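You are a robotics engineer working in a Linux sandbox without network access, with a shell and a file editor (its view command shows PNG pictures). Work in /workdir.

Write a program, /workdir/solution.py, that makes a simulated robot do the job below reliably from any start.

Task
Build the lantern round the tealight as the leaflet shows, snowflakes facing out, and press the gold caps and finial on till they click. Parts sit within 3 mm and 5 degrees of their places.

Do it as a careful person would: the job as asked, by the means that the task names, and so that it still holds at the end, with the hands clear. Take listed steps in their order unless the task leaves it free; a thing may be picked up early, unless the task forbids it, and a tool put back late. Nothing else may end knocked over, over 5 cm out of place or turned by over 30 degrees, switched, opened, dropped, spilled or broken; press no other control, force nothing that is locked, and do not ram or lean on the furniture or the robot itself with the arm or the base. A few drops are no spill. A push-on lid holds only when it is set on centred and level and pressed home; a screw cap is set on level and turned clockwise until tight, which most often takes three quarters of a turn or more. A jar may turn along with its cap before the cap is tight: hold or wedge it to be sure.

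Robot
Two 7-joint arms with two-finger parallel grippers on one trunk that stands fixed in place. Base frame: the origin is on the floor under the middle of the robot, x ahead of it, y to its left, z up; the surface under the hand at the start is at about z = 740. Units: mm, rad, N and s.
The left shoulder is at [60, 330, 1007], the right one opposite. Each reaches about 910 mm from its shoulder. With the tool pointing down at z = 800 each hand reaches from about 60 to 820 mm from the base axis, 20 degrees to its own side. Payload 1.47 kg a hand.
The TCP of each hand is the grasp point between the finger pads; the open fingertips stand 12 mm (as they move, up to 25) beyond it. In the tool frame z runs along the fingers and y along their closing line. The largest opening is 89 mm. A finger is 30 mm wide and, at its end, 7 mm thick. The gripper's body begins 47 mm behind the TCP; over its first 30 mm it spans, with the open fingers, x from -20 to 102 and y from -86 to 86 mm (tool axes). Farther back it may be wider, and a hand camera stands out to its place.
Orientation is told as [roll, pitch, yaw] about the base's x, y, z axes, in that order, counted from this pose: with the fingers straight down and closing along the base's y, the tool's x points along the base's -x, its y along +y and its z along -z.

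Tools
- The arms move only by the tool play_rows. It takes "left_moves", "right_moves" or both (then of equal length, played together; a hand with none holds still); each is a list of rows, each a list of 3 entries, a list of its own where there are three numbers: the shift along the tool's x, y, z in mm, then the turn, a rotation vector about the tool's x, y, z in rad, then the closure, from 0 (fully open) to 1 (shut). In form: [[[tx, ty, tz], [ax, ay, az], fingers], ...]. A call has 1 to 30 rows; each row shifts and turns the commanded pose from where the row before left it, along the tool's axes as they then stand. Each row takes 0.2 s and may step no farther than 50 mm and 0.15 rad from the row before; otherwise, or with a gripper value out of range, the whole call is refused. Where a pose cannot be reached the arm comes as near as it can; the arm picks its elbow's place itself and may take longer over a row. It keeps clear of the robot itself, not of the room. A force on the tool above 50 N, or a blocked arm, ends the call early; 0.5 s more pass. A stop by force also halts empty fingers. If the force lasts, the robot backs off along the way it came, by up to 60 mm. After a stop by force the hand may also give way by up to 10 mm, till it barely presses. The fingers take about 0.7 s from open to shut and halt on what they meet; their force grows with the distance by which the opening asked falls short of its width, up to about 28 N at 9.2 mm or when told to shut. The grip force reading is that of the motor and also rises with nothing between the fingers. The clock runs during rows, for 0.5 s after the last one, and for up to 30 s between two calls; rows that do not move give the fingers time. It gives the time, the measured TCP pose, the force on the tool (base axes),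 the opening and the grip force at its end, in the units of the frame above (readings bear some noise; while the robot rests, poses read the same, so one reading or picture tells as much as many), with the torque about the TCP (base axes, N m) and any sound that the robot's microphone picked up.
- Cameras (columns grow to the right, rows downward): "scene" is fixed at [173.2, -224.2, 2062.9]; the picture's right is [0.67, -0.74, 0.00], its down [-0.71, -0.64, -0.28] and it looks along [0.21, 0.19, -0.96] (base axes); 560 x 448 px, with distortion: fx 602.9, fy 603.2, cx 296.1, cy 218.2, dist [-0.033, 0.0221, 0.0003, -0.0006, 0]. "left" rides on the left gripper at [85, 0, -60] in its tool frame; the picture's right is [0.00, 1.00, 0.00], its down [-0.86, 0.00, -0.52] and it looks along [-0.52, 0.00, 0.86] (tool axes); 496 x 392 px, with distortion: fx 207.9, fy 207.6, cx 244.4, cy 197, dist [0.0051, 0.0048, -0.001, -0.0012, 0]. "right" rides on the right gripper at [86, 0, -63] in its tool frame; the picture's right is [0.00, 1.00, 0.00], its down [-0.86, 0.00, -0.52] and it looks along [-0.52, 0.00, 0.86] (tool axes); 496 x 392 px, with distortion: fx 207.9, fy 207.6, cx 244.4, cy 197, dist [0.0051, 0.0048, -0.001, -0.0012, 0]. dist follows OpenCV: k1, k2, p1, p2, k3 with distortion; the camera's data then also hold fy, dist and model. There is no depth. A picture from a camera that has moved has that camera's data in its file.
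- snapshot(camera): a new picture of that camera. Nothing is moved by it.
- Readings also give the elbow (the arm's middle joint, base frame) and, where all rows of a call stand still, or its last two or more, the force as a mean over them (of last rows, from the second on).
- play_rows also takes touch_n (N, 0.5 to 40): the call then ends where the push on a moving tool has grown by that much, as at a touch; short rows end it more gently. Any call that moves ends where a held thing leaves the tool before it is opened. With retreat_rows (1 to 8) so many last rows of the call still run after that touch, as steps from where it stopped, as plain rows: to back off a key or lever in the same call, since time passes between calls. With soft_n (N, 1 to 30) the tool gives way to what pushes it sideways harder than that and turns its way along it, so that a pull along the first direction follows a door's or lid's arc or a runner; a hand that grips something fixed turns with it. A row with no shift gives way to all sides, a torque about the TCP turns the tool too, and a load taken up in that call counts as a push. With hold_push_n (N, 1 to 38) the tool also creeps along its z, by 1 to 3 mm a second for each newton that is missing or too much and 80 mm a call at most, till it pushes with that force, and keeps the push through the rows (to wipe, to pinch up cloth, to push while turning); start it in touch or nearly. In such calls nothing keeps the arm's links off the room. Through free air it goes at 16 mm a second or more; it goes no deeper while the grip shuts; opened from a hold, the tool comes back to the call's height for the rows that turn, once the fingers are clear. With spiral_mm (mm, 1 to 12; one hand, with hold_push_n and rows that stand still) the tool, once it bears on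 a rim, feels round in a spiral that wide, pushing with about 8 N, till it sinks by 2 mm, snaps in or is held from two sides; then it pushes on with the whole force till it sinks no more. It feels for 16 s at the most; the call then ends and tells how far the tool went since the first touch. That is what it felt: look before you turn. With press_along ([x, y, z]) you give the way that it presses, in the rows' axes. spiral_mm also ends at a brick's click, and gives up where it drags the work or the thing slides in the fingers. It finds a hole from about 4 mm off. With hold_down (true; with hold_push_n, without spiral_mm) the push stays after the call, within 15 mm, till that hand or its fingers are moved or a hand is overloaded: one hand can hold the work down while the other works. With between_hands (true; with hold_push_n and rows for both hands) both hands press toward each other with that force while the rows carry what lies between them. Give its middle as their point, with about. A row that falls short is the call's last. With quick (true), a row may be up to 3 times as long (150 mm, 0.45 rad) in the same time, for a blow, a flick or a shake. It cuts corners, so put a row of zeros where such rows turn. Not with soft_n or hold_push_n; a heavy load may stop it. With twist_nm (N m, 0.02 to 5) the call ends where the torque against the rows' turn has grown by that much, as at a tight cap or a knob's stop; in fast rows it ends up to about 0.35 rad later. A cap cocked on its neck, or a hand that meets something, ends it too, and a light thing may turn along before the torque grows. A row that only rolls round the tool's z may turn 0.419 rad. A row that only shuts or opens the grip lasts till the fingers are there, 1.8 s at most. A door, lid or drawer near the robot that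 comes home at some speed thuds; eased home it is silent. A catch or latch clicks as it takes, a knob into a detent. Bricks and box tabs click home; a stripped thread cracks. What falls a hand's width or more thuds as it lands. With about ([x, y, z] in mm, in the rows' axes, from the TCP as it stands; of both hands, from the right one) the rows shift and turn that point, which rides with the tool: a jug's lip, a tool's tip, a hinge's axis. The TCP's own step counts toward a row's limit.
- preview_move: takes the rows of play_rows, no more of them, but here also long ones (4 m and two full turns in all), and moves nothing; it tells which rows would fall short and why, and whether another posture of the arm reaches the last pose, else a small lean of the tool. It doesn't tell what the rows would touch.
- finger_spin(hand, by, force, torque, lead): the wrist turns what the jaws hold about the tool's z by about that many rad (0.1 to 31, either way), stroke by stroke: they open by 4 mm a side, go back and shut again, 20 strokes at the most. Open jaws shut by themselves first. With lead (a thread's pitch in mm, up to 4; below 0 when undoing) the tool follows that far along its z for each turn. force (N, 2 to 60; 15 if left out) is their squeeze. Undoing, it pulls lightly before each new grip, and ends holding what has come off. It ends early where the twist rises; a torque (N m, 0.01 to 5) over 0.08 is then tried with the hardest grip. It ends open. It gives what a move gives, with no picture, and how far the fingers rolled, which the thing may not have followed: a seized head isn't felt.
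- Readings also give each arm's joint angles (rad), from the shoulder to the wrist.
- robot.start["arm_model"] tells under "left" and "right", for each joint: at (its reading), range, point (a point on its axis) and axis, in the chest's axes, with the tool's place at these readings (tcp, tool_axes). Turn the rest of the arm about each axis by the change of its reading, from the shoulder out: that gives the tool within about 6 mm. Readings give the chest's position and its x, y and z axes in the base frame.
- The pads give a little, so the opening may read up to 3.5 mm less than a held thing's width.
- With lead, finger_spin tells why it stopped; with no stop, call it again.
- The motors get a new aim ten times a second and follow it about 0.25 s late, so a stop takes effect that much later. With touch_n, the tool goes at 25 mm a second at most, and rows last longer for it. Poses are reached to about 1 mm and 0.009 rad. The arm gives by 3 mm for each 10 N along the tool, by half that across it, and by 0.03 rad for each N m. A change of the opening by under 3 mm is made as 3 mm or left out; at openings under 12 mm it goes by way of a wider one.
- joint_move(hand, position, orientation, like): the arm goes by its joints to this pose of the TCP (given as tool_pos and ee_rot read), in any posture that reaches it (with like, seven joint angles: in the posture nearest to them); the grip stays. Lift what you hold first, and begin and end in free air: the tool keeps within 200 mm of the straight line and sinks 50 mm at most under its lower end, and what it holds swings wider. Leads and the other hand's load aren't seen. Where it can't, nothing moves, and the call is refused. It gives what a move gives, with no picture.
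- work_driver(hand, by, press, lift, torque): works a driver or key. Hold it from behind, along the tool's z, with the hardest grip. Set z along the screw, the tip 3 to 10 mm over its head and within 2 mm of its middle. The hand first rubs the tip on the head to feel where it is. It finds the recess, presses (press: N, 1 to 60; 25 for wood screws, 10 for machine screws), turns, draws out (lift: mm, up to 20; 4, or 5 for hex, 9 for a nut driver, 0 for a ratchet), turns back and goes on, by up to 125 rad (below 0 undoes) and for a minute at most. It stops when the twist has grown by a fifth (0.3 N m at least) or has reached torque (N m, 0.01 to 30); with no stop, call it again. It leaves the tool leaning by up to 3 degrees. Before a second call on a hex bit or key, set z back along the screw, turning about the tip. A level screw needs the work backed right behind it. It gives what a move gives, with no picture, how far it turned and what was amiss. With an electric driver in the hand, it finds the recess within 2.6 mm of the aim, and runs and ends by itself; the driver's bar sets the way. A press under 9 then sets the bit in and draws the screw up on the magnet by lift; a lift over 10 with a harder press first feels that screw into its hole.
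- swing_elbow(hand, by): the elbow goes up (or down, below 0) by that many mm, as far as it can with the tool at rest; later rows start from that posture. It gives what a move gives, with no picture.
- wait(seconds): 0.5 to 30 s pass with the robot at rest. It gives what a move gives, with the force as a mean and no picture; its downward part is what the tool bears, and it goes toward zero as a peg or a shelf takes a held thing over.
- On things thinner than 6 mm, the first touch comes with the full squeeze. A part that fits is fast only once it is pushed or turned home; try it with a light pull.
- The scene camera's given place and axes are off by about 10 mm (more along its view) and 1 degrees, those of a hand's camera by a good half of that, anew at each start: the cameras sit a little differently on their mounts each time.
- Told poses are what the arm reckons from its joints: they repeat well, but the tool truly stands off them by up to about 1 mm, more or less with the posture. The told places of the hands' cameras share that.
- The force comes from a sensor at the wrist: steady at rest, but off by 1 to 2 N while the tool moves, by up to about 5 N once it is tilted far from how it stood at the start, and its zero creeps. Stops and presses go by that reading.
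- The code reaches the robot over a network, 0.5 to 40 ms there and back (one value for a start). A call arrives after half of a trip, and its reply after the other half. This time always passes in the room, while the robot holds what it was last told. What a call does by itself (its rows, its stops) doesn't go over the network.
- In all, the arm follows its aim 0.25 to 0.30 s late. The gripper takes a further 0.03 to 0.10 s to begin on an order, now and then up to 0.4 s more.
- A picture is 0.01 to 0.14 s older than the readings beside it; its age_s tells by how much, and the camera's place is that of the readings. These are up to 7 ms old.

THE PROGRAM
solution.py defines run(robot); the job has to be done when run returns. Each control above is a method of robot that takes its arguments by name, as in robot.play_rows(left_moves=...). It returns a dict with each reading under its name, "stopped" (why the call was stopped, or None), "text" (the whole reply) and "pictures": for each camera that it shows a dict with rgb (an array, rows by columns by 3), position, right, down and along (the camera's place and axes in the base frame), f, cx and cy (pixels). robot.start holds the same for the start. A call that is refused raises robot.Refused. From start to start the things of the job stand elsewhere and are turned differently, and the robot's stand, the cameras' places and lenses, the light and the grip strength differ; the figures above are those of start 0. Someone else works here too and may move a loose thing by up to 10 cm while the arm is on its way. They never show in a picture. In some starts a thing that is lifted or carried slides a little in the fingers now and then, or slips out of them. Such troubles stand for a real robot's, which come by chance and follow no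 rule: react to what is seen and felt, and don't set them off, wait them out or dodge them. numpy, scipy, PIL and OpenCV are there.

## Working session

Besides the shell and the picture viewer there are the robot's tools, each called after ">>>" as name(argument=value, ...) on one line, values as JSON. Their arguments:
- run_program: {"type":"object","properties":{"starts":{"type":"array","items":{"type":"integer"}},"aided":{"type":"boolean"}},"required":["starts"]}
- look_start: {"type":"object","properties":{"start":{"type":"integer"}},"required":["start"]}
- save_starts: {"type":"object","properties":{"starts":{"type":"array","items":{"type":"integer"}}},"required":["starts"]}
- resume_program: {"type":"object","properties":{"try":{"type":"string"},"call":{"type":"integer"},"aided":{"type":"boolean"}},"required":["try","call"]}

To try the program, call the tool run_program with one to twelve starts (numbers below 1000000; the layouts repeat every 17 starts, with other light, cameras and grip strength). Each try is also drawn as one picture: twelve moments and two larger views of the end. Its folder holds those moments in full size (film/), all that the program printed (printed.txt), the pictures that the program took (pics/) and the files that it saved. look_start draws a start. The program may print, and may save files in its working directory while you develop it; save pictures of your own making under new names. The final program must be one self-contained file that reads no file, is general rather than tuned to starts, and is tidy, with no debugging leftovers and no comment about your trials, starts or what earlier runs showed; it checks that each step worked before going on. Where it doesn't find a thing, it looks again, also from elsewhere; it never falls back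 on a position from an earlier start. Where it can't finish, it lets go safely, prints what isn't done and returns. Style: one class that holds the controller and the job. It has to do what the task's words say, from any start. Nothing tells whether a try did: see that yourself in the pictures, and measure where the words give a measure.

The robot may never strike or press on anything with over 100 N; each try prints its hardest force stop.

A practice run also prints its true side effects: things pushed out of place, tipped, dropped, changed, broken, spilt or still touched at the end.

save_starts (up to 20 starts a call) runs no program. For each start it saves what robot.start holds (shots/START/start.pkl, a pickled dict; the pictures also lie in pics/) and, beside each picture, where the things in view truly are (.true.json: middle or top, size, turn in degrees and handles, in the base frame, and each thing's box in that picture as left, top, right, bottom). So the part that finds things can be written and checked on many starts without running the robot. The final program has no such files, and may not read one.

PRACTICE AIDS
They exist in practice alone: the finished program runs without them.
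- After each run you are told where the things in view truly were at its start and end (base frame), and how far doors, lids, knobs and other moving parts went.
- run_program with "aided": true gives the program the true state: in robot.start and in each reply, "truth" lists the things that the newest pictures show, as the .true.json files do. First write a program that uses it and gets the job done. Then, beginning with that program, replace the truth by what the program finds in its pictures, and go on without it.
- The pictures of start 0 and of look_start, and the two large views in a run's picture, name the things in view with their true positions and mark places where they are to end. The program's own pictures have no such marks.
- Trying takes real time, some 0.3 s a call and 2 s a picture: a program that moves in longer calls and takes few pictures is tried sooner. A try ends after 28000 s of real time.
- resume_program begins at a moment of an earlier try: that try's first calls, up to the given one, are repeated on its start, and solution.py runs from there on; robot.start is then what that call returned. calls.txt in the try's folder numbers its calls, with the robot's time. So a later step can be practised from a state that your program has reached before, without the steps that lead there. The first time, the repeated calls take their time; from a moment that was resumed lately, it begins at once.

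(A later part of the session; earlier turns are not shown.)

```bash
cd /workdir; cat src/80_planning.py
```

```text
    # ------------------------------------------------------------ choosing grasps

    def rate(self, hand, part, tools, width, rise):
        """Costs of tool poses on a part, for coming along the fingers and for lifting it so high."""
        fixed = np.concatenate([self.things([part]), grown(self.other(hand).parked, 25)])
        cost = np.zeros(len(tools))
        closed, opened = hand_boxes(width + 3), hand_boxes(min(width + SPARE, WIDEST))
        near = np.minimum(8, lowest(tools[:, None] @ closed[[1, 6, -1]]) - self.mat.pose[2, 3])
        live = np.flatnonzero(near > 1.1)
        for boxes, lift, back in ([(closed[[2, 7]], 0, 0)] + [(opened, 0, back) for back in np.linspace(0, BACK, 5)]
                                  + [(closed, lift, 0) for lift in np.arange(0, rise + 1, 15)]):
            moved = (up(lift) @ tools[live] @ up(-back))[:, None] @ boxes
            near[live] = np.minimum(near[live], clearance(moved, fixed, 8))
            live = live[near[live] > 1.1]
            if len(boxes) > 2 and (lift, back) in ((0, 0), (0, BACK), (rise // 15 * 15, 0)):
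                joints, strain = postures(hand.arm, up(lift) @ tools[live] @ up(-back))
                cost[live] += strain / 2 + abs(joints - self.reading(hand, "joint angles")).sum(1) / 40
                live = live[np.isfinite(strain)]
        result = np.full(len(tools), np.inf)
        result[live] = cost[live] + (8 - near[live]) / 5
        return result

    def rate_grasps(self, hand, part, places, rise):
        """Costs of each of a part's grasps at each of these poses of it."""
        kind = part.kind
        tools = places @ kind.tools[:, None]
        cost = np.zeros(tools.shape[:2])
        for width in np.unique(kind.widths):
            alike = np.broadcast_to(kind.widths[:, None] == width, cost.shape)
            cost[alike] = self.rate(hand, part, tools[alike], width, rise)
        return cost

    def blind(self, hand, part, tools):
        """At which of these tool poses something hides a part from the camera of the coming hand."""
        eyes = (tools @ up(-BACK) @ inv(hand.camera.pose))[:, :3, 3]
        spots = (tools @ up(15))[:, :3, 3]
        lines = beam(eyes, spots + 0.12 * (eyes - spots), 6)
        return clearance(lines[:, None], self.things([part], furniture=False), 1) < 0

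    def best_goal(self, hand, goals, rise, extra=0.0):
        """Which of these poses the held part is best brought to; None if to none of them."""
        cost = extra + self.rate(hand, hand.part, goals @ inv(hand.hold), hand.width, rise)
        return cost.argmin() if np.isfinite(cost).any() else None

    def free_spots(self, part):
        """Free places on the mat that both arms reach well, the best first."""
        spots = apply(self.mat.pose, np.array(list(product(
            np.arange(-130, 131, 20), np.arange(-300, 301, 20), [MAT_THICKNESS]))))
        room = clearance((pose(spots) @ box(1, 1, (1, 60)))[:, None], self.things([part], furniture=False), 90)
        cost, chosen = norm(spots[:, :2] - (430, 0), axis=1) / 5 - room, []
        for _ in range(3):
            chosen.append(spots[cost.argmin()])
            cost[norm(spots - chosen[-1], axis=1) < 70] = np.inf
        return pose(chosen)

    def fit_together(self, kind, hold, width):
        """Which grasps leave room for a hand that has the part in this hold."""
        other = np.concatenate([inv(hold) @ up(-back) @ hand_boxes(min(width + SPARE, WIDEST)) for back in (0, 25)])
        return np.all([clearance((kind.tools @ up(-back))[:, None] @ hand_boxes(kind.widths[0] + SPARE), other, 5) > 3
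                       for back in (0, 25)], 0) & (kind.widths == kind.widths[0])

    def onward(self, part, seat, detours):
        """For each hand and grasp, the cost of getting a part from there to its seat."""
        kind = part.kind
        goals = self.base.pose @ seat @ kind.symmetry
        cost = np.array([self.rate_grasps(hand, part, goals, kind.entry + HOVER).min(1) for hand in self.hands])
        if detours and kind is not PANEL:
            upright = self.free_spots(part)[0] @ round_about(8) @ kind.rests[0]
            staged = np.array([self.rate_grasps(hand, part, upright, LIFT).min(1) for hand in self.hands])
            cost = np.minimum(cost, np.minimum(8 + staged, 30))
        if detours and kind in (POST, PANEL):
            pairs = np.array([self.fit_together(kind, inv(grasp.tool), grasp.width) for grasp in kind.grasps])
            for _ in range(3):
                cost = np.minimum(cost, 9 + np.where(pairs, (cost + kind.costs)[::-1, None], np.inf).min(2))
        return cost + kind.costs

    def choose(self, parts, seat):
        """The best hand, part and grasp for a seat.

        Where no plain grasp leads straight there, detours count too, and fingers that come a
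        little askew: the part lines up with them as they shut.
        """
        kind = parts[0].kind
        tips = (kind.tools @ up(fingertip(kind.widths) - 7))[:, None, None]
        for detours in (False, True):
            skews = np.array([0] + both(0.06, 0.12) * detours)
            shifts = kind.symmetry[:, None] @ tips @ pose(turn=np.outer(skews, (1, 0, 0))) @ inv(tips)
            shifts = shifts.reshape(len(tips), -1, 4, 4)
            onward, choices = self.onward(parts[0], seat, detours), []
            for hand, part in product(self.hands, parts):
                cost = (self.rate_grasps(hand, part, part.pose @ shifts, LIFT)
                        + np.tile(40 * abs(skews), len(kind.symmetry)) + onward[int(hand is self.hands[1]), :, None])
                possible = np.isfinite(cost)
                tools = (part.pose @ shifts @ kind.tools[:, None])[possible]
                cost[possible] += 4 * self.blind(hand, part, tools)
                for failed in self.failed_grasps if len(tools) else ():
                    distance, angle = apart(failed, tools)
                    cost[possible] += 6 * np.exp(-distance / 30 - angle / 0.5)
                grasp, shift = np.unravel_index(cost.argmin(), cost.shape)
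                choices.append(Record(cost=cost[grasp, shift], hand=hand, part=part, shift=shifts[grasp, shift],
                                      hold=inv(kind.tools[grasp]), width=kind.widths[grasp]))
            choice = min(choices, key=lambda choice: choice.cost)
            if choice.cost < (np.inf if detours else 12):
                self.log("choice", kind.name, choice.hand.name, choice.cost, choice.part.pose[:3, 3], "z", (choice.part.pose @ choice.shift @ inv(choice.hold))[:3, 2], "detour" * detours)
                return choice
        raise Trouble(f"no {kind.name} can be taken hold of")

    def meeting(self, giver, hold):
        """A pose of the held part in mid air at which the other hand can take it in that hold."""
        taker = self.other(giver)
        fingers = [inv(giver.hold)[:3, 2], inv(hold)[:3, 2]][::1 if giver is self.hands[0] else -1]
        above, left = -unit(fingers[0] + fingers[1]), unit(fingers[1] - fingers[0])
        level = pose(turn=Rotation.from_matrix([np.cross(left, above), left, above]).as_rotvec())
        places = np.array([pose((x, y, z)) @ yawed(yaw) @ pitched(pitch) @ pose(turn=(roll, 0, 0))
                           for x, y, z, yaw, pitch, roll in product(
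                               (380, 480), (-80, 80), (960, 1040), (-1, -0.5, 0, 0.5, 1), (-1, -0.5, 0), (-0.4, 0, 0.4))])
        places = places @ level @ pose(-giver.part.kind.middle)
        cost, bodies = 0, []
        for hand, held in ((giver, giver.hold), (taker, hold)):
            cost += postures(hand.arm, places @ inv(held) @ up(-BACK))[1]
            joints, strain = postures(hand.arm, places @ inv(held))
            bodies.append(arm_boxes(hand.arm, joints, self.carried(hand)))
            cost += strain + abs(joints - self.reading(hand, "joint angles")).sum(1) / 10
            cost += np.where(clearance(bodies[-1], self.things(), 30) > 25, 0, np.inf)
        for first, second in (bodies, bodies[::-1]):
            cost += np.where(clearance(first[:, -2:], second, 40) > 35, 0, np.inf)
        return places[cost.argmin()] if np.isfinite(cost).any() else None
```

```bash
cd /workdir; cat src/85_skills.py src/99_run.py
```

```text
    # ------------------------------------------------------------ taking and setting down

    def sight_part(self, hand, part, shift, turn):
        """Corrects a part's pose by a picture from the hand that goes for it; tells whether it may be there."""
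        before = part.pose
        sights = self.refine(part, [self.look(hand)], shift, turn, (5, 3, 2, 2))
        distance, angle = apart(before @ pose(part.kind.middle), part.pose @ pose(part.kind.middle))
        self.log("sight", part.kind.name, hand.name, support(sights), len(sights[0].support), distance, angle, sights=sights)
        if len(sights[0].support) < 12:
            part.pose = before
            return True
        return support(sights) > 0.45 and distance < (10 if support(sights) > 0.65 else 5)

    def grasp(self, hand, part, hold, width, shift=(2, 2, 0.4), turn=(0.003, 0.003, 0.04)):
        """Brings the fingers round a part and shuts them; tells whether it was still there to be had.

        Fingers that touch down early take the part as it is, if enough of it is between them.
        """
        self.set_fingers(hand, width + SPARE)
        self.travel(hand, part.pose @ inv(hold) @ up(-BACK))
        if not self.sight_part(hand, part, shift, turn):
            return False
        tool = part.pose @ inv(hold)
        if not self.move(hand, [tool @ up(8 - BACK), tool], 5, touch_n=5):
            hold = up(1.5 - (inv(tool) @ self.tool(hand))[2, 3]) @ hold
            self.log("short", (inv(tool) @ self.tool(hand))[:3, 3])
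        depth = fingertip(width) - apply(hold, part.kind.shape.points)[:, 2].min()
        if (apart(part.pose @ inv(hold), tool)[0] < min(depth, 8) and self.sight_part(
                hand, part, np.multiply(shift, 0.4), np.multiply(turn, 0.4))):
            self.settle(hand, part.pose @ inv(hold), within=0.7)
            found = self.set_fingers(hand, 0)
            self.log("width", found)
            if max(width - 2.5, 0.7) < found < width + 1.5:
                hand.part, hand.hold, hand.width = part, hold, width
                return True
        self.failed_grasps.append(tool)
        self.back_off(hand, width)
        return False

    def back_off(self, hand, width):
        """Opens the fingers and draws them back, or up if they meet something."""
        self.set_fingers(hand, width + SPARE)
        raised = up(2) @ hand.aim
        if not self.move(hand, [raised @ up(-2), raised @ up(-BACK)], 5, touch_n=8):
            self.log("back off stopped", self.reading(hand, "wrist_force"))
            self.move(hand, [up(BACK) @ hand.aim], 5, touch_n=12)

    def release(self, hand):
        hand.part.pose, hand.part = self.tool(hand) @ hand.hold, None
        self.back_off(hand, hand.width)

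    def pick(self, choice):
        """Takes a part where it rests and lifts it."""
        hand, part = choice.hand, choice.part
        hold = choice.hold @ inv(choice.shift)
        self.make_room(hand, [part.pose @ inv(hold)])
        if not self.grasp(hand, part, hold, choice.width):
            self.lose(part)
            raise Trouble(f"the {part.kind.name} was not where it had been seen")
        hand.hold, self.failed_grasps = hand.hold @ choice.shift, []
        self.move(hand, [up(LIFT) @ hand.aim], 8)

    def set_down(self, hand, tilts):
        """Sets the held part on a free spot of the mat, tilted by one of these angles; tells whether it could.

        A part that is let go of tilted finds its own rest, and has to be looked for.
        """
        part, kind = hand.part, hand.part.kind
        turns = (round_about(12)[:, None, None] @ pitched(tilts)[:, None] @ kind.symmetry).reshape(-1, 4, 4)
        foot = (turns[:, 2, :3] @ kind.shape.points.T).min(1)
        fingers = np.concatenate([hand_boxes(hand.width + more) for more in (3, SPARE)])
        gap = np.maximum(0, foot + 1.2 - lowest((turns @ inv(hand.hold))[:, None] @ fingers))
        cost = np.where(gap < 15 * np.any(tilts) + 0.01, gap / 2 + 3 * np.arccos(turns[:, 2, 2].clip(-1, 1)), np.inf)
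        spots = self.free_spots(part)
        goals = (spots[:, None] @ up(gap - foot) @ turns).reshape(-1, 4, 4)
        best = self.best_goal(hand, goals, LIFT, np.tile(cost, len(spots)))
        if best is None:
            return False
        tool = goals[best] @ inv(hand.hold)
        self.make_room(hand, [tool])
        self.travel(hand, up(LIFT) @ tool)
        self.measure(hand, [self.look(hand)])
        self.move(hand, [up(10) @ goals[best] @ inv(hand.hold)], 10)
        self.lower(hand, 13, 1, 3)
        self.log("set down", goals[best][:3, 3], goals[best][:3, 2], self.height(hand, goals[best]))
        self.release(hand)
        part.pose = goals[best]
        if part.pose[2, 2] < 0.999:
            self.lose(part)
        return True

    def hand_over(self, giver, seat):
        """Passes the held part to the other hand, in a grasp that brings it nearer to its seat."""
        taker, part, kind = self.other(giver), giver.part, giver.part.kind
        if kind not in (POST, PANEL):
            return False
        cost = self.onward(part, seat, True)[int(taker is self.hands[1])]
        cost[~self.fit_together(kind, giver.hold, giver.width)] = np.inf
        for grasp in cost.argsort()[:min(12, np.isfinite(cost).sum())]:
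            place = self.meeting(giver, inv(kind.tools[grasp]))
            if place is not None:
                break
        else:
            return False
        self.log("hand over", giver.name, cost[grasp], place[:3, 3], place[:3, 2])
        self.make_room(giver, [place @ inv(giver.hold)])
        self.travel(giver, place @ inv(giver.hold))
        self.measure(giver, [self.look(giver)])
        part.pose = self.tool(giver) @ giver.hold
        if not self.grasp(taker, part, inv(kind.tools[grasp]), kind.widths[grasp], 1.5, 0.015):
            raise Trouble(f"the {taker.name} hand missed the {kind.name}")
        self.release(giver)
        return True

    # ------------------------------------------------------------ building

    def observe(self, hand, tools, target):
        """Sets the other hand where it sees a point from the side while this one works there."""
        watcher = self.other(hand)
        joints = postures(hand.arm, np.array(tools))[0]
        busy = arm_boxes(hand.arm, joints, self.carried(hand)).reshape(-1, 4, 4)
        covers = box_planes(np.concatenate([self.things(), self.body(hand, load=False)]))
        spots, joints, cost = self.viewpoints(watcher, target, (230, 300), (-1.1, -0.75, 0.75, 1.1))
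        eyes = (spots @ inv(watcher.camera.pose))[:, :3, 3]
        across = abs(unit(eyes - target) @ hand.aim[:3, 1])
        cost = (cost / 3 - 4 * np.minimum(across, 0.8) + norm(eyes - target, axis=1) / 150
                + abs(joints - self.reading(watcher, "joint angles")).sum(1) / 12)
        clear = clearance(arm_boxes(watcher.arm, joints, self.carried(watcher)), busy, 40) > 35
        order = [i for i in cost.argsort()
                 if clear[i] and across[i] > 0.35 and not blocked(target[None], eyes[i], covers)[0]]
        for i in order[:4]:
            with suppress(Trouble):
                self.travel(watcher, spots[i])
                return True
        self.make_room(hand, tools)
        return False

    def fit_lantern(self, views, chains):
        """Fits the base and what sits on it to the views, from poses round about if need be.

        Returns the base's pose and its support; the lantern as it is known follows that pose.
        """
        def trial(start, reaches):
            base.pose = base.prior = start
            fit(sights, reaches)
            return support(sights), base.pose

        for _ in range(4):
            base, sights = link(EYE, (1.5, 1.5, 0.6), (0.002, 0.002, 0.01)), []
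            for view, chain in zip(views, chains):
                sights.append(self.sight(view, BASE.rods, chain + [base], [self.base]))
                sights += [self.sight(view, part.kind.shape, chain + [base, link(part.seat)], [part])
                           for part in self.parts if part.seat is not None and part.kind is not PANEL]
            share, found = trial(self.base.pose, (5, 3, 2, 2))
            self.log("lantern", share, (found - self.base.pose)[:3, 3], round(turn_of(inv(self.base.pose) @ found)[2] * 1000), sights=sights if share < 0.7 else None)
            if share > 0.72:
                break
            starts = [self.base.pose @ pose((x, y, 0), (0, 0, yaw))
                      for x, y, yaw in product((0, 6, -6), (0, 6, -6), (0, 0.1, -0.1))]
            better, other = max((trial(start, (9, 6, 4, 3, 2)) for start in starts), key=lambda each: each[0])
            if better < share + 0.04:
                break
            self.follow(other)
        if share > 0.55:
            self.follow(found)
        return found, share

    def measure(self, hand, views, final=True, placing=False):
        """Fits the lantern and the held part to the views; returns the base's pose as this hand has it."""
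        kind, tool = hand.part.kind, self.tool(hand)
        chains = [[hand.camera, link(inv(tool))] if view.hand is hand else world_chain(view, 1.0) for view in views]
        base, standing = self.fit_lantern(views, chains) if placing else (None, 0)
        pads = up(fingertip(hand.width) - 8)
        sights = [self.sight(view, kind.shape, [link(chained(chain) @ tool)], [hand.part])
                  for view, chain in zip(views, chains)]

        def trial(hold, freedom, reaches):
            grip = [link(pads, (0.5 * freedom, 0.3, 0.4 * freedom), (0.005, 0.01 * freedom, 0.005)),
                    link(inv(pads) @ hold)]
            for sight in sights:
                sight.chain[1:] = grip
            fit(sights, reaches)
            return Record(share=support(sights), hold=chained(grip))

        slips = [pads @ pose((x, 0, z), (0, turn, 0)) @ inv(pads) @ hand.hold
                 for x, z, turn in product((0, 4, -4, 8, -8), (0, 4, 8, 12, 17), (0, 0.1, -0.1, 0.25, -0.25))
                 if turn == 0 or abs(x) + z < 9]
        slipped = max((trial(slip, 4, (5, 3)) for slip in slips), key=lambda each: each.share)
        slipped, best = trial(slipped.hold, 2, (3, 2, 2)), trial(hand.hold, 1, (5, 3, 2, 2))
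        first = best.share
        if slipped.share > best.share + 0.07:
            best = slipped
        change = inv(pads) @ best.hold @ inv(hand.hold) @ pads
        other = inv(pads) @ slipped.hold @ inv(hand.hold) @ pads
        trial(best.hold, 0.01, (2,))
        self.log("measure", len(views), first, slipped.share, "SLID" * (best is slipped), "grip", change[::2, 3], round(turn_of(change)[1] * 1000),
                 "alt", other[::2, 3], round(turn_of(other)[1] * 1000), sights=sights)
        moved = norm(apply(best.hold, kind.shape.points) - apply(hand.hold, kind.shape.points), axis=1).max()
        sure = moved < 2.5 and best.share > kind.seen - 0.1
        if sure or final:
            hand.hold = best.hold
        return Record(base=base, sure=sure and standing > 0.6)

    def lower(self, hand, depth, stride, push):
        """Goes straight down till the hand pushes that hard; tells whether it went all the way."""
        return self.move(hand, [up(-depth) @ hand.aim], stride, touch_n=push)

    def height(self, hand, goal):
        """How far the held part is over its goal."""
        return (self.tool(hand) @ hand.hold - goal)[2, 3]

    def enter(self, hand, goal, patient):
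        """Feels for the way in, always at the likeliest spot that no touch has ruled out."""
        kind, rim = hand.part.kind, 0
        spots = np.array(list(product(np.arange(-4, 4.1, 0.5), np.arange(-4, 4.1, 0.5), [0])))
        chance = np.exp(-norm(spots, axis=1) ** 2 / 3)
        fits = norm(spots[:, None] - spots, axis=2) < kind.play
        for attempt in range(8 if patient else 3):
            mouth = pose(spots[(fits @ chance).argmax()] + (0, 0, kind.entry + rim + 2.5)) @ goal @ inv(hand.hold)
            self.move(hand, [up(0.5 if attempt else HOVER - 3) @ mouth], 8)
            if attempt or self.move(hand, [mouth], 2.5, touch_n=3.5):
                self.settle(hand, mouth, hand.hold[:3, 3])
                self.lower(hand, min(kind.entry, 7) + rim + 2.5, 1, 3.5)
            offset = (self.tool(hand) @ hand.hold - goal)[:3, 3] - (0, 0, kind.entry)
            self.log("entered", offset, self.reading(hand, "wrist_force"))
            if offset[2] < -3:
                return True
            chance[norm((spots - offset)[:, :2], axis=1) < kind.play] *= 0.15
            rim = max(0, offset[2])
            self.move(hand, [up(3) @ hand.aim])
            if rim > 2.5 and not patient:
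                break
        return False

    def slide_home(self, hand, goal):
        """Slides a part that has found its way in down to its seat; tells whether it got there.

        A panel may have slid along the fingers unseen, and so arrives early.
        """
        for push in (4, 9):
            if self.height(hand, goal) > 12:
                self.lower(hand, self.height(hand, goal) - 5, 5, push + 3)
            if self.height(hand, goal) < 18:
                self.lower(hand, max(self.height(hand, goal), 0) + 3, 1, push)
            self.log("seated", self.height(hand, goal), self.reading(hand, "wrist_force"), (self.tool(hand) @ hand.hold - goal)[:2, 3])
            if self.height(hand, goal) < 2.8:
                return True
        return self.height(hand, goal) < 16 and hand.part.kind in (POST, PANEL)

    def press(self, hand, goal, clicks):
        """Presses the held part down, harder step by step, till there are more clicks than these."""
        def push(force):
            self.move(hand, [hand.aim] * 5, hold_push_n=force, press_along=(-hand.aim[2, :3]).tolist())
            hand.aim = self.tool(hand)
            self.log("press", force, self.height(hand, goal), self.reading(hand, "wrist_force"), self.state.get("heard"))

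        for force in (8, 15, 22, 29, 34, 38, 38):
            if self.clicks == clicks:
                push(force)
        push(1.5)
        return self.clicks > clicks

    def place(self, hand, seat):
        """Brings the held part down on its seat and lets go of it.

        The other hand looks on if the part's own hand is not sure of it; that sees a panel only edge on.
        """
        part, kind, clicks = hand.part, hand.part.kind, self.clicks
        for watched in (kind is PANEL, True):
            home = self.base.pose @ seat @ inv(hand.hold)
            hover = up(kind.entry + HOVER) @ home
            tools = [hover, home, home @ up(-BACK)]
            self.make_room(hand, tools)
            self.travel(hand, hover)
            watching = watched and self.observe(hand, tools, (up(kind.entry + HOVER + 2) @ self.base.pose @ seat)[:3, 3])
            seen = self.measure(hand, [self.look(each) for each in [hand] + [self.other(hand)] * watching], watched, True)
            goal = seen.base @ seat
            if (seen.sure or watched) and self.best_goal(hand, goal[None], kind.entry) is not None:
                if self.enter(hand, goal, watched):
                    break
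        else:
            raise Trouble(f"the {kind.name} does not find its way in")
        if not (self.press(hand, goal, clicks) if kind in (CAP, FINIAL) else self.slide_home(hand, goal)):
            self.move(hand, [up(kind.entry + HOVER - self.height(hand, goal)) @ hand.aim], 8)
            raise Trouble(f"the {kind.name} does not go home")
        self.release(hand)
        part.seat, part.pose = seat, self.base.pose @ seat

    def follow(self, base):
        """Moves the lantern, as it is known, level to where its base was seen."""
        shift = (base - self.base.pose)[:3, 3] * (1, 1, 0)
        moved = pose(shift) @ self.base.pose @ yawed(turn_of(inv(self.base.pose) @ base)[2])
        for part in self.parts:
            if part.seat is not None:
                part.pose = moved @ part.seat

    def filled(self, kind, seat):
        return any(part.kind is kind and part.seat is not None and norm((part.seat - seat)[:3, 3]) < 5
                   for part in self.parts)

    def advance(self, kind, seat):
        """Takes the next step toward getting a part of this kind onto a seat."""
        hand = next((hand for hand in self.hands if hand.part), None)
        if hand:
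            seats = seat @ kind.symmetry
            best = self.best_goal(hand, self.base.pose @ seats, kind.entry + HOVER)
            if best is not None:
                self.place(hand, seats[best])
            elif not ((kind is not PANEL and self.set_down(hand, [0])) or self.hand_over(hand, seat)
                      or self.set_down(hand, np.radians([15, 30, 90, 105]))):
                raise Trouble(f"the {kind.name} cannot be set down as it is held")
        elif self.loose(kind) and self.last_seen is None:
            self.pick(self.choose(self.loose(kind), seat))
        else:
            self.search(kind)
            if not (self.loose(kind) or self.filled(kind, seat)):
                raise Trouble(f"no {kind.name} is to be found")

    def install(self, kind, seat):
        """Gets a part of this kind onto a seat, going on from whatever each step has left."""
        troubles = []
        for _ in range(30):
            if self.filled(kind, seat):
                return
            try:
                self.advance(kind, seat)
            except Trouble as trouble:
                self.log("TROUBLE", trouble)
                troubles.append(str(trouble))
                if troubles.count(str(trouble)) > 2 + 2 * ("seen" in str(trouble)):
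                    raise
        raise Trouble(f"the {kind.name} cannot be brought to its place")

    def pull_base(self):
        """Slides the base a little nearer, by a rod, if it stands far out or has a part close behind it."""
        base, middle = self.base, self.base.pose[:3, 3]
        behind = pose(middle) @ box((40, 170), 110, 40)
        if middle[0] < FAR and not within(np.array([part.pose[:3, 3] for part in self.parts]), [behind]).any():
            return
        shifts = pose(np.outer(np.arange(12, 39, 2), (-1, 0, 0)))
        swept = (shifts @ pose(middle) @ box((-100, 0), 66, (2, 30)))[:, None]
        shifts = shifts[clearance(swept, self.things([base])) > 0]
        places = base.pose @ BASE.symmetry
        cost = np.array([self.rate_grasps(hand, base, places, 0) + BASE.costs[:, None] for hand in self.hands])
        cost += 2 * abs((places @ BASE.tools[:, None])[..., 1, 1]) + (places @ BASE.tools[:, None])[..., 0, 3] / 100
        which, grasp, place = np.unravel_index(cost.argmin(), cost.shape)
        hand, hold = self.hands[which], inv(BASE.symmetry[place] @ BASE.tools[grasp])
        if len(shifts) and np.isfinite(cost.min()):
            self.make_room(hand, shifts @ base.pose @ inv(hold))
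            level = base.pose
            if self.grasp(hand, base, hold, BASE.widths[grasp]):
                self.move(hand, [shifts[-1] @ hand.aim], 3, touch_n=15)
                self.release(hand)
            base.pose, moved = level, base.pose
            self.follow(moved)
            self.view_lantern()

    def view_lantern(self):
        """Looks at the lantern from all round to find afresh where it stands; returns the pictures."""
        views = self.look_closer(apply(self.base.pose, (0, 0, 70)), (230, 270))
        if not views or self.fit_lantern(views, [world_chain(view) for view in views])[1] < 0.5:
            raise Trouble("the lantern is not where it stood")
        return views

    def inspect(self, kind):
        """Checks by sight that the parts of a kind sit on their seats, and forgets those that do not."""
        views = self.view_lantern()
        for part in [part for part in self.parts if part.kind is kind and part.seat is not None]:
            known = self.parts
            self.parts = [other for other in known if other is not part]
            if self.at_seat(kind, part.seat, views, 0.45):
                self.parts = known
            else:
                self.last_seen = apply(part.pose, kind.middle)

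    def build(self):
        if len(self.loose(TEALIGHT)):
            self.pull_base()
        for kind, seats in STEPS:
            for _ in range(3):
                if all(self.filled(kind, seat) for seat in seats):
                    break
                for seat in sorted(seats, key=lambda seat: -(self.base.pose @ seat)[0, 3]):
                    self.install(kind, seat)
                    self.checkpoint(kind.name)
                self.inspect(kind)
            if not all(self.filled(kind, seat) for seat in seats):
                raise Trouble(f"a {kind.name} does not stay on its seat")

    def stand_clear(self):
        """Sets down what is still held, and takes both hands away."""
        for hand in self.hands:
            with suppress(Trouble):
                if hand.part and not (self.set_down(hand, [0]) or self.set_down(hand, np.radians([15, 90, 180]))):
                    self.travel(hand, self.free_spots(hand.part)[0] @ up(130) @ yawed(np.pi) @ DOWN)
                    self.lower(hand, 130, 5, 3)
                    self.release(hand)
        for hand in self.hands:
            with suppress(Trouble):
                self.park(hand)

    def run(self):
        try:
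            if not self.base:
                self.take_stock(self.calibrate())
                self.checkpoint("stock")
            self.build()
            print("The lantern is built.")
        except (Trouble, self.robot.Refused) as trouble:
            left = [kind.name for kind, seats in STEPS for seat in seats if not self.filled(kind, seat)]
            print(f"Not finished: {trouble}. Not in place: {', '.join(left)}.")
        self.stand_clear()

def run(robot):
    LanternBuilder(robot).run()
```

```bash
cd /workdir; cat src/60_control.py src/40_shapes.py
```

```text
class LanternBuilder:
    """The controller and the job."""

    def __init__(self, robot):
        self.robot = robot
        self.state = robot.start
        self.hands = [self.make_hand(name) for name in ("left", "right")]
        self.parts = []
        self.base = None
        self.mat = None
        self.clutter = []
        self.last_seen = None
        self.clicks = 0
        self.failed_grasps = []
        self.holders = np.zeros((0, 4, 4))
        self.furnish([box((250, 1000), 700, (TABLE_HEIGHT, TABLE_HEIGHT + 160))])

    def furnish(self, boxes, height=TABLE_HEIGHT):
        """Sets what the arms keep clear of: the table, the robot's stand and these boxes."""
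        stand = [pose(hand.arm.points[0]) @ box(90, 90, (-400, -100)) for hand in self.hands]
        self.furniture = np.array([box((150, 1300), 900, (height - 60, height))] + stand + boxes)

    def make_hand(self, name):
        hand = Record(name=name, arm=make_arm(self.state["arm_model"][name], self.state),
                      part=None, hold=None, width=None)
        hand.rest = pose((290, 440 * np.sign(hand.arm.points[0, 1]), 1090)) @ yawed(np.pi) @ DOWN
        hand.parked = arm_boxes(hand.arm, postures(hand.arm, hand.rest[None])[0], hand_boxes(WIDEST))[0]
        hand.aim = self.tool(hand)
        hand.closure = max(0.0, 1 - self.reading(hand, "grip_width") / WIDEST)
        picture = self.state["pictures"][name]
        camera = pose(picture["position"])
        camera[:3, :3] = Rotation.from_matrix(
            np.transpose([picture[axis] for axis in ("right", "down", "along")])).as_matrix()
        hand.camera = link(inv(camera) @ hand.aim, 8.0, 0.015)
        return hand

    # ------------------------------------------------------------ readings and surroundings

    def reading(self, hand, name):
        return np.array(self.state[f"{hand.name}_{name}"], float)

    def tool(self, hand):
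        turn = Rotation.from_euler("xyz", self.reading(hand, "ee_rot")).as_rotvec()
        return pose(self.reading(hand, "tool_pos"), turn) @ DOWN

    def other(self, hand):
        return self.hands[hand is self.hands[0]]

    def carried(self, hand, load=True):
        """Boxes of a hand and of what it holds, in its tool frame."""
        boxes = hand_boxes(float(self.reading(hand, "grip_width")))
        if hand.part and load:
            held, tool = hand.hold @ hand.part.kind.boxes, self.tool(hand)
            boxes = np.concatenate([boxes, held, inv(tool) @ up(-SAG) @ tool @ held])
        return boxes

    def body(self, hand, load=True):
        """Boxes of an arm as it stands."""
        joints = self.reading(hand, "joint angles")[None]
        return arm_boxes(hand.arm, joints, self.carried(hand, load))[0]

    def things(self, without=(), furniture=True):
        """Boxes of the furniture and of the parts that no hand holds."""
        left_out = [id(part) for part in (*without, *(hand.part for hand in self.hands))]
        boxes = [part.pose @ part.kind.boxes for part in self.parts if id(part) not in left_out]
        return np.concatenate([self.furniture[:len(self.furniture) * furniture], self.holders] + boxes)

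    # ------------------------------------------------------------ moving

    def move(self, hand, path, stride=45.0, **guard):
        """Goes through poses along straight lines; tells whether nothing stopped it.

        Rows are relative, so the hand's aim is kept in step with what the readings tell.
        """
        poses = [hand.aim]
        for goal in path:
            distance, angle = apart(poses[-1], goal)
            poses += list(between(poses[-1], goal, int(max(distance / stride, angle / 0.145)) + 1))
        steps = inv(poses[:-1]) @ poses[1:]
        rows = [[step[:3, 3].tolist(), turn_of(step).tolist(), hand.closure] for step in steps]
        for at in range(0, len(rows), 30):
            self.state = self.robot.play_rows(**{f"{hand.name}_moves": rows[at:at + 30]}, **guard)
            self.clicks += "snap" in str(self.state.get("heard"))
            if self.state["stopped"]:
                hand.aim = self.tool(hand)
                if "as was asked" in self.state["stopped"]:
                    line = np.concatenate([between(a, b, 12) for a, b in zip(poses, poses[1:])])
                    hand.aim = line[apart(hand.aim, line)[0].argmin()]
                self.check_grip(hand)
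                return False
        hand.aim, miss = path[-1], inv(path[-1]) @ self.tool(hand)
        if norm(miss[:3, 3]) < 6 and norm(self.reading(hand, "wrist_force")) < 6:
            trust = min(0.9, 0.45 + norm(steps[:, :3, 3], axis=1).sum() / 200)
            hand.aim = hand.aim @ pose(trust * miss[:3, 3], trust * turn_of(miss))
        self.check_grip(hand)
        return True

    def check_grip(self, hand):
        """Raises Trouble if a part has left the fingers."""
        part = hand.part
        if part and self.reading(hand, "grip_width") < max(0.5 * hand.width, 0.7):
            self.lose(part)
            raise Trouble(f"the {part.kind.name} slipped out of the fingers")

    def set_fingers(self, hand, opening):
        hand.closure = float(np.clip(1 - opening / WIDEST, 0, 1))
        self.move(hand, [hand.aim] * 2)
        return float(self.reading(hand, "grip_width"))

    def settle(self, hand, goal, point=np.zeros(3), within=0.45):
        """Aims at a pose again till a point of the tool reads where that pose has it."""
        for _ in range(4):
            error = apply(goal, point) - apply(self.tool(hand), point)
            if norm(error * (1, 1, 0.4)) < within:
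                break
            self.move(hand, [goal])

    def leg(self, hand, first, second, fixed):
        """Tool poses along a straight line in joint space, if that keeps clear of things."""
        carried = self.carried(hand)
        count = int(abs(second - first) @ (700, 600, 500, 600, 300, 350, 130) / 14) + 2
        joints = np.linspace(first, second, count)
        boxes = arm_boxes(hand.arm, joints, carried)
        gaps = clearance(boxes, fixed)
        tools = forward(hand.arm, joints)[0]
        distance, angle = apart(tools[:-1], tools[1:])
        way = np.r_[0, np.cumsum(np.maximum(distance, angle * 300))]
        needed = np.minimum(gaps[0] + 0.1 * way, gaps[-1] + 0.1 * (way[-1] - way)) - 1.0
        if (gaps < np.minimum(needed, 12)).any():
            return None
        marks = np.linspace(0, way[-1], int(way[-1] / 41) + 2)[1:]
        shares = np.interp(marks, way, np.linspace(0, 1, count))[:, None]
        return list(forward(hand.arm, first + shares * (second - first))[0])

    def way_out(self, hand, tool, fixed):
        """Tool poses along a straight line from a narrow place to free air."""
        steps, ways = np.arange(0, 150, 12), []
        for line in (up(steps) @ tool, tool @ up(-steps)):
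            gaps = clearance(line[:, None] @ self.carried(hand), fixed)
            line = line[:(gaps > 13).argmax() + 1]
            if (gaps[len(line) - 1] > 13 and gaps[:len(line)].min() > min(gaps[0] - 1, 3)
                    and np.isfinite(postures(hand.arm, line[-1:])[1][0])):
                ways.append(list(line))
        return min(ways, key=len, default=[tool])

    def route(self, hand, goal):
        """Tool poses from here to the goal, by way of higher and nearer ones where needed."""
        fixed = np.concatenate([self.things(), grown(self.body(self.other(hand)), 10)])
        shoulder = hand.arm.points[0]
        leaving, arriving = self.way_out(hand, hand.aim, fixed), self.way_out(hand, goal, fixed)[::-1]
        stops = [leaving[-1], arriving[0]]
        for end in stops[:2]:
            inward = unit((shoulder - end[:3, 3]) * (1, 1, 0))
            stops += [pose(inward * nearer + (0, 0, higher)) @ end for higher, nearer in
                      ((35, 0), (70, 0), (130, 0), (40, 25), (90, 40), (170, 70), (230, 140))]
            stops += [end @ up(-70), up(60) @ end @ up(-90)]
        stops += [pose((380, y * np.sign(shoulder[1]), 1100)) @ yawed(yaw) @ DOWN
                  for y in (100, 350) for yaw in (np.pi - 1.5, np.pi, np.pi + 1.5)]
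        joints, strain = postures(hand.arm, np.array(stops))
        now = self.reading(hand, "joint angles")
        if not np.isfinite(strain[1]):
            raise Trouble(f"a pose is out of the {hand.name} arm's reach")
        if apart(forward(hand.arm, joints[:1])[0][0], stops[0])[0] > 1:
            joints[0] = now
        joints[0, 6] += 2 * np.pi * np.round((now[6] - joints[0, 6]) / (2 * np.pi))
        gaps = clearance(arm_boxes(hand.arm, joints, self.carried(hand)), fixed)
        joints = joints[(np.arange(len(stops)) < 2) | (np.isfinite(strain) & (gaps > 8))]
        lengths = norm((joints[:, None] - joints) * (6, 6, 4, 5, 3, 3, 2), axis=2) + 0.6
        legs = {}
        while True:
            before = dijkstra(lengths, indices=0, return_predecessors=True)[1]
            if before[1] < 0:
                raise Trouble(f"no clear way for the {hand.name} arm")
            path, at = [], 1
            while at:
                pair = before[at], at
                if pair not in legs:
                    legs[pair] = self.leg(hand, joints[pair[0]], joints[at], fixed)
                if legs[pair] is None:
                    lengths[pair] = np.inf
                    break
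                path, at = legs[pair] + legs[pair][-1:] + path, pair[0]
            else:
                return leaving[1:] + path[:-1] + arriving

    def travel(self, hand, goal):
        """Goes to a pose through free air."""
        for _ in range(3):
            self.raise_elbow(hand)
            try:
                path = self.route(hand, goal)
            except Trouble:
                if not self.park(self.other(hand)):
                    raise
                path = self.route(hand, goal)
            if not self.move(hand, path + [goal]):
                raise Trouble(f"the {hand.name} arm was stopped: {self.state['stopped']}")
            distance, angle = apart(self.tool(hand), goal)
            if distance < 6 and angle < 0.04:
                return
            hand.aim = self.tool(hand)
        raise Trouble(f"the {hand.name} arm does not get to its pose")

    def raise_elbow(self, hand):
        """Brings the elbow back on top, as the planned postures have it."""
        joints = postures(hand.arm, hand.aim[None])[0]
        sunk = forward(hand.arm, joints)[1][0, 3, 2] - self.reading(hand, "elbow")[2]
        if sunk > 12 and clearance(self.body(hand)[None], self.things())[0] > 10:
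            self.state = self.robot.swing_elbow(hand=hand.name, by=float(sunk) + 20)

    def park(self, hand):
        """Takes an empty hand out of the way; tells whether it had to move."""
        if hand.part or apart(hand.aim, hand.rest)[0] < 10:
            return False
        self.move(hand, self.route(hand, hand.rest))
        return True

    def make_room(self, hand, tools):
        """Parks the other hand if it is near where this one is going to work."""
        tools = np.concatenate([tools, tools @ up(-BACK)])
        boxes = arm_boxes(hand.arm, postures(hand.arm, tools)[0], self.carried(hand))
        if clearance(boxes, self.body(self.other(hand)), 40).min() < 35:
            self.park(self.other(hand))


# ---------------------------------------------------------------- the parts

def lathe(profile, sides=24, at=(0, 0)):
    """Corners of a round solid, or with four sides a square one, from (half width, z) pairs."""
    angles = (np.arange(sides) + 0.5) * 2 * np.pi / sides
    ring = np.c_[np.cos(angles), np.sin(angles)] / np.cos(np.pi / sides) ** (1 if sides == 4 else 0.7)
    return np.array([(*(half * spoke + at), z) for half, z in profile for spoke in ring])


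def corners(block):
    return apply(block, np.array(list(product((-1.0, 1.0), repeat=3))))


def make_shape(solids, marks=(), spacing=4.0):
    """Points along the edges of convex solids, and along loops drawn on faces that look up."""
    edges, planes = [], []
    for points in solids:
        hull = ConvexHull(points)
        planes.append(np.unique(hull.equations.round(5), axis=0))
        for face, (ends, neighbours) in enumerate(zip(hull.simplices, hull.neighbors)):
            for corner, other in enumerate(neighbours):
                normals = hull.equations[[face, other], :3]
                if face < other and normals[0] @ normals[1] < 0.9999:
                    edges.append((*points[np.delete(ends, corner)], normals))
    for loop in marks:
        edges += [(a, b, np.array([(0, 0, 1.0), (0, 0, -1.0)]))
                  for a, b in zip(loop, np.roll(loop, 1, 0))]
    samples = []
    for a, b, normals in edges:
        count = max(1, round(norm(b - a) / spacing))
        samples += [(a + (b - a) * (i + 0.5) / count, unit(b - a), *normals) for i in range(count)]
    samples = np.array(samples)
    return Record(points=samples[:, 0], along=samples[:, 1], normals=samples[:, 2:], planes=planes,
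                  crease=(samples[:, 2] * samples[:, 3]).sum(1) < 0.75)


def make_grasps(width, spots, tilts, depths, sideways=(0,), flips=(0,), extra=0.0, frame=EYE):
    """Tool poses in a part's frame that pinch a spot along y (the part's, or that of a frame in it).

    The tool leans by a tilt (degrees) from straight down; the spot lies a depth behind the
    fingertips and so far sideways on the pads.
    """
    grasps = []
    for spot, tilt, depth, side, flip in product(spots, tilts, depths, sideways, flips):
        tool = (frame @ pose(spot) @ pitched(np.radians(tilt)) @ DOWN
                @ yawed(flip * np.pi) @ pose((-side, 0, depth - fingertip(width))))
        cost = extra + abs(tilt) / 30 + abs(side) / 8 + abs(spot[0]) / 30 + (max(depths) - depth) ** 1.5 / 5
        grasps.append(Record(tool=tool, width=width, cost=cost))
    return grasps


def endwise(length, depths):
    """Grasps of a round part by its two ends."""
    return make_grasps(length, [(0, 0, 0)], [0], depths, [0] + both(5, 10), (0, 1), 2,
                       up(length / 2) @ pose(turn=(np.pi / 2, 0, 0)))


def probes(colours, inside, outside=(), turns=1):
    """Points that show one of the colours if a part is there, and points that should not."""
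    result = []
    for points, weight in ((inside, 1.0), (outside, -0.8)):
        points = [apply(turn, np.array(point, float)) for point in points for turn in round_about(turns)]
        result += [(colours, point, weight / len(points)) for point in points]
    return result


def lying(middle, height, tilt=90, headings=12):
    """Poses of a part on its side, with a point of its axis that high over the origin."""
    return up(height) @ round_about(headings) @ pitched(np.radians(tilt)) @ up(-middle)


def both(*sizes):
    return [sign * size for size in sizes for sign in (1, -1)]


def make_kinds():
    """The kit. A part's frame has its origin in the middle of its foot and z up.

    entry: how far above its seat a part first meets what guides it; play: how far it may
    be off to the side there.
    """
    rods = list(product((46, -46), repeat=2))
    flips, anyhow = pitched([0, np.pi]), pose(turn=Rotation.create_group("I").as_rotvec())
    rib = np.vstack([lathe([(3.75, 0), (3.75, 92)], 4, (5.25, 5.25)), lathe([(3, 100)], 4, (6, 6))])
    face, beside = (list(product((-32, 0, 32), y, (24, 48, 80))) for y in ([0], [-14, 14]))
    mat = Record(name="mat", shape=make_shape([corners(box(*MAT_HALF, (0, MAT_THICKNESS)))], [], 15),
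                 boxes=[box(*MAT_HALF, (0, MAT_THICKNESS))])
    base = Record(
        name="base", colours=[WOOD], symmetry=round_about(4), rests=round_about(36)[:9],
        probes=probes([WOOD], [(54, 54, 16), (54, 0, 16), (34, 0, 16), (8, 8, 16)],
                      [(72, y, 16) for y in (-45, 0, 45)], 4),
        shape=make_shape([lathe([(61.5, 0), (61.5, 16)], 4)],
                         [lathe([(20, 22)]), lathe([(24, 22)])], 6),
        rods=make_shape([lathe([(2.5, 16), (2.5, 128), (1.3, 132)], 4, at) for at in rods], [], 4),
        boxes=[box(62, 62, (0, 16)), box(24, 24, (16, 22))]
        + [pose((x, y, 0)) @ box(2.5, 2.5, (16, 132)) for x, y in rods],
        grasps=make_grasps(5, [(x, 46, 112) for x in both(46)], [0] + both(15), [14], flips=(0, 1)))
    tealight = Record(
        name="tealight", colours=[LIGHT], symmetry=round_about(24), entry=6, play=0.9, seen=0.5, rests=EYE[None],
        probes=probes([LIGHT], [(13, 0, 16)], [(29, 0, 16)], 8) + probes([GOLD, WOOD], [(0, 0, 24)]),
        shape=make_shape([lathe([(19, 0), (19, 16)], 48)]),
        boxes=[box(19, 19, (0, 16)), box(4, 4, (16, 34))], lookalikes=flips,
        grasps=make_grasps(38, [(0, 0, 12.5)], [0] + both(8, 16), [4.5, 3], [0] + both(6)))
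    post = Record(
        name="post", colours=[GREY, LIGHT], symmetry=round_about(4), entry=116, play=1.5, seen=0.65, rests=round_about(12)[:3],
        probes=probes([GREY], [(5, 5, z) for z in (16, 48, 80)], [(20, 0, z) for z in (16, 48, 80)], 4),
        shape=make_shape([apply(turn, rib) for turn in round_about(4)] + [corners(box(4.5, 4.5, (0, 100)))],
                         [lathe([(2.9, 100)], 4)], 4),
        boxes=[box(9, 9, (0, 100))], stand=[box(2.5, 2.5, (0, 20))],
        lookalikes=(round_about(16)[:4, None] @ flips).reshape(-1, 4, 4),
        grasps=make_grasps(18, [(0, 0, 86)], [0] + both(15, 30, 45), [14])
        + make_grasps(18, [(0, 0, 80)], both(60, 75, 90), [12, 6])
        + make_grasps(18, [(0, 0, z) for z in (12, 30, 55, 88)], both(45, 70, 90, 110, 135), [6], extra=2))
    panel = Record(
        name="panel", colours=[GREEN, GREY, LIGHT], symmetry=EYE[None], entry=100, play=1.5, seen=0.6, rests=round_about(36)[:18],
        probes=probes([GREEN, GREY], face, beside) + probes([GREEN], face, beside),
        shape=make_shape([corners(box(40, 1, (0, 100)))], [], 5),
        boxes=[box(40, 1, (0, 100))], stand=[box(30, 9.5, (0, 15))], lookalikes=pitched([0, np.pi / 2]), face=np.array(face, float),
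        grasps=make_grasps(2, [(x, 0, 88) for x in [0] + both(14, 28)],
                           [0] + both(12, 24, 36, 48, 60, 75), [12], flips=(0, 1))
        + make_grasps(2, [(x, 0, 12) for x in both(25)], both(100, 135), [12], flips=(0, 1)))
    frame = Record(
        name="crown frame", colours=[WOOD], symmetry=round_about(4), entry=16, play=1.8, seen=0.65, rests=up(8) @ round_about(36)[:9],
        probes=probes([WOOD], [(52, y, 6) for y in (-30, 0, 30)] + [(54, 54, 6), (39, 0, 6)],
                      [(20, 20, 6), (20, 0, 6), (68, 40, 6), (68, -40, 6)], 4),
        shape=make_shape([lathe([(59, 0), (59, 6)], 4)],
                         [lathe([(33, 6)], 4)] + [lathe([(3.3, 6)], 4, at) for at in rods], 6),
        boxes=round_about(4) @ box(59, (33, 59), (0, 6)), stand=round_about(4) @ box(50, (42, 50), (-8, 0)),
        lookalikes=round_about(24)[:6],
        grasps=make_grasps(26, [(0, 46, 3)], [0] + both(10), [8, 2.2, 1.2], flips=(0, 1)))
    cap = Record(
        name="cap", colours=[GOLD], symmetry=round_about(24), entry=10, play=2, seen=0.6,
        rests=[EYE, up(16) @ pitched(np.pi), *lying(8, 8)],
        probes=probes([GOLD], [(3, 0, 4)], [(22, 0, 4)], 8),
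        shape=make_shape([lathe([(8, 0), (8, 10), (5.4, 16)])], [lathe([(3.7, 0)], 12)], 2.5),
        boxes=[box(8, 8, (0, 16))], lookalikes=anyhow,
        grasps=make_grasps(16, [(0, 0, 8)], [0] + both(7, 15, 30, 45, 60, 75, 90, 105, 120, 150) + [180],
                           [5.5, 4, 1.5], [0] + both(5, 10))
        + make_grasps(15, [(0, 0, 12)], [0] + both(7, 15), [2.5, 0.7], [0] + both(5, 10), extra=4) + endwise(16, [5.5, 3, 1.5]))
    roof = Record(
        name="roof", colours=[GREEN], symmetry=round_about(4), entry=6, play=2, seen=0.55, rests=round_about(24)[:6],
        probes=probes([GREEN], [(31, 31, 8), (25, 0, 16), (5, 0, 40)],
                      [(46, 20, 8), (46, -20, 8), (32, 0, 40)], 4),
        shape=make_shape([lathe([(37, 6), (37, 8.5), (12, 30)], 4), lathe([(11, 30), (11, 46)]),
                          lathe([(30.5, 0), (32.5, 6)], 4)]),
        boxes=[box(37, 37, (0, 12)), box(28, 28, (12, 20)), box(18, 18, (20, 28)),
               box(11, 11, (28, 46)), box(2.5, 2.5, (46, 53))], lookalikes=anyhow,
        grasps=make_grasps(22, [(0, 0, 39)], [0] + both(10, 20), [7, 4.5], [0] + both(6)))
    finial = Record(
        name="finial", colours=[GOLD], symmetry=round_about(24), entry=7, play=1.5, seen=0.5,
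        rests=[EYE, *lying(11, 9.9), *lying(11, 9.5, 108)],
        shape=make_shape([lathe([(9.3, 0), (9.9, 7), (9, 15), (1.5, 28)])], [], 2.5),
        boxes=[box(10, 10, (0, 16)), box(6, 6, (16, 28))], lookalikes=anyhow,
        grasps=make_grasps(20, [(0, 0, 9)], [0] + both(15, 30, 45, 60, 70, 80, 90, 100, 110, 125), [7, 5, 2.5],
                           [0] + both(5, 9)) + endwise(28, [5.5, 3.5]))
    kinds = mat, base, tealight, post, panel, frame, cap, roof, finial
    for kind in kinds:
        kind.boxes = np.array(kind.boxes)
        kind.middle = (kind.shape.points.min(0) + kind.shape.points.max(0)) / 2
        kind.radius = norm(kind.shape.points - kind.middle, axis=1).max()
    for kind in kinds[1:]:
        kind.grasps = [grasp for grasp in kind.grasps if clearance(
            (grasp.tool @ hand_boxes(grasp.width + 3))[None], kind.boxes, 1)[0] > 0.5]
        kind.tools = np.array([grasp.tool for grasp in kind.grasps])
        kind.costs = np.array([grasp.cost for grasp in kind.grasps])
        kind.widths = np.array([grasp.width for grasp in kind.grasps])
    return kinds


MAT, BASE, TEALIGHT, POST, PANEL, FRAME, CAP, ROOF, FINIAL = make_kinds()

# The leaflet's steps: a kind of part and its seats in the base's frame.
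STEPS = [(TEALIGHT, [up(16)]),
         (POST, round_about(4) @ pose((46, 46, 16))),
         (PANEL, round_about(4) @ pose((0, 46, 16))),
         (FRAME, [up(116)]),
         (CAP, round_about(4) @ pose((46, 46, 122))),
         (ROOF, [up(116)]),
         (FINIAL, [up(162)])]
SEATS = {kind.name: seats for kind, seats in STEPS}
```

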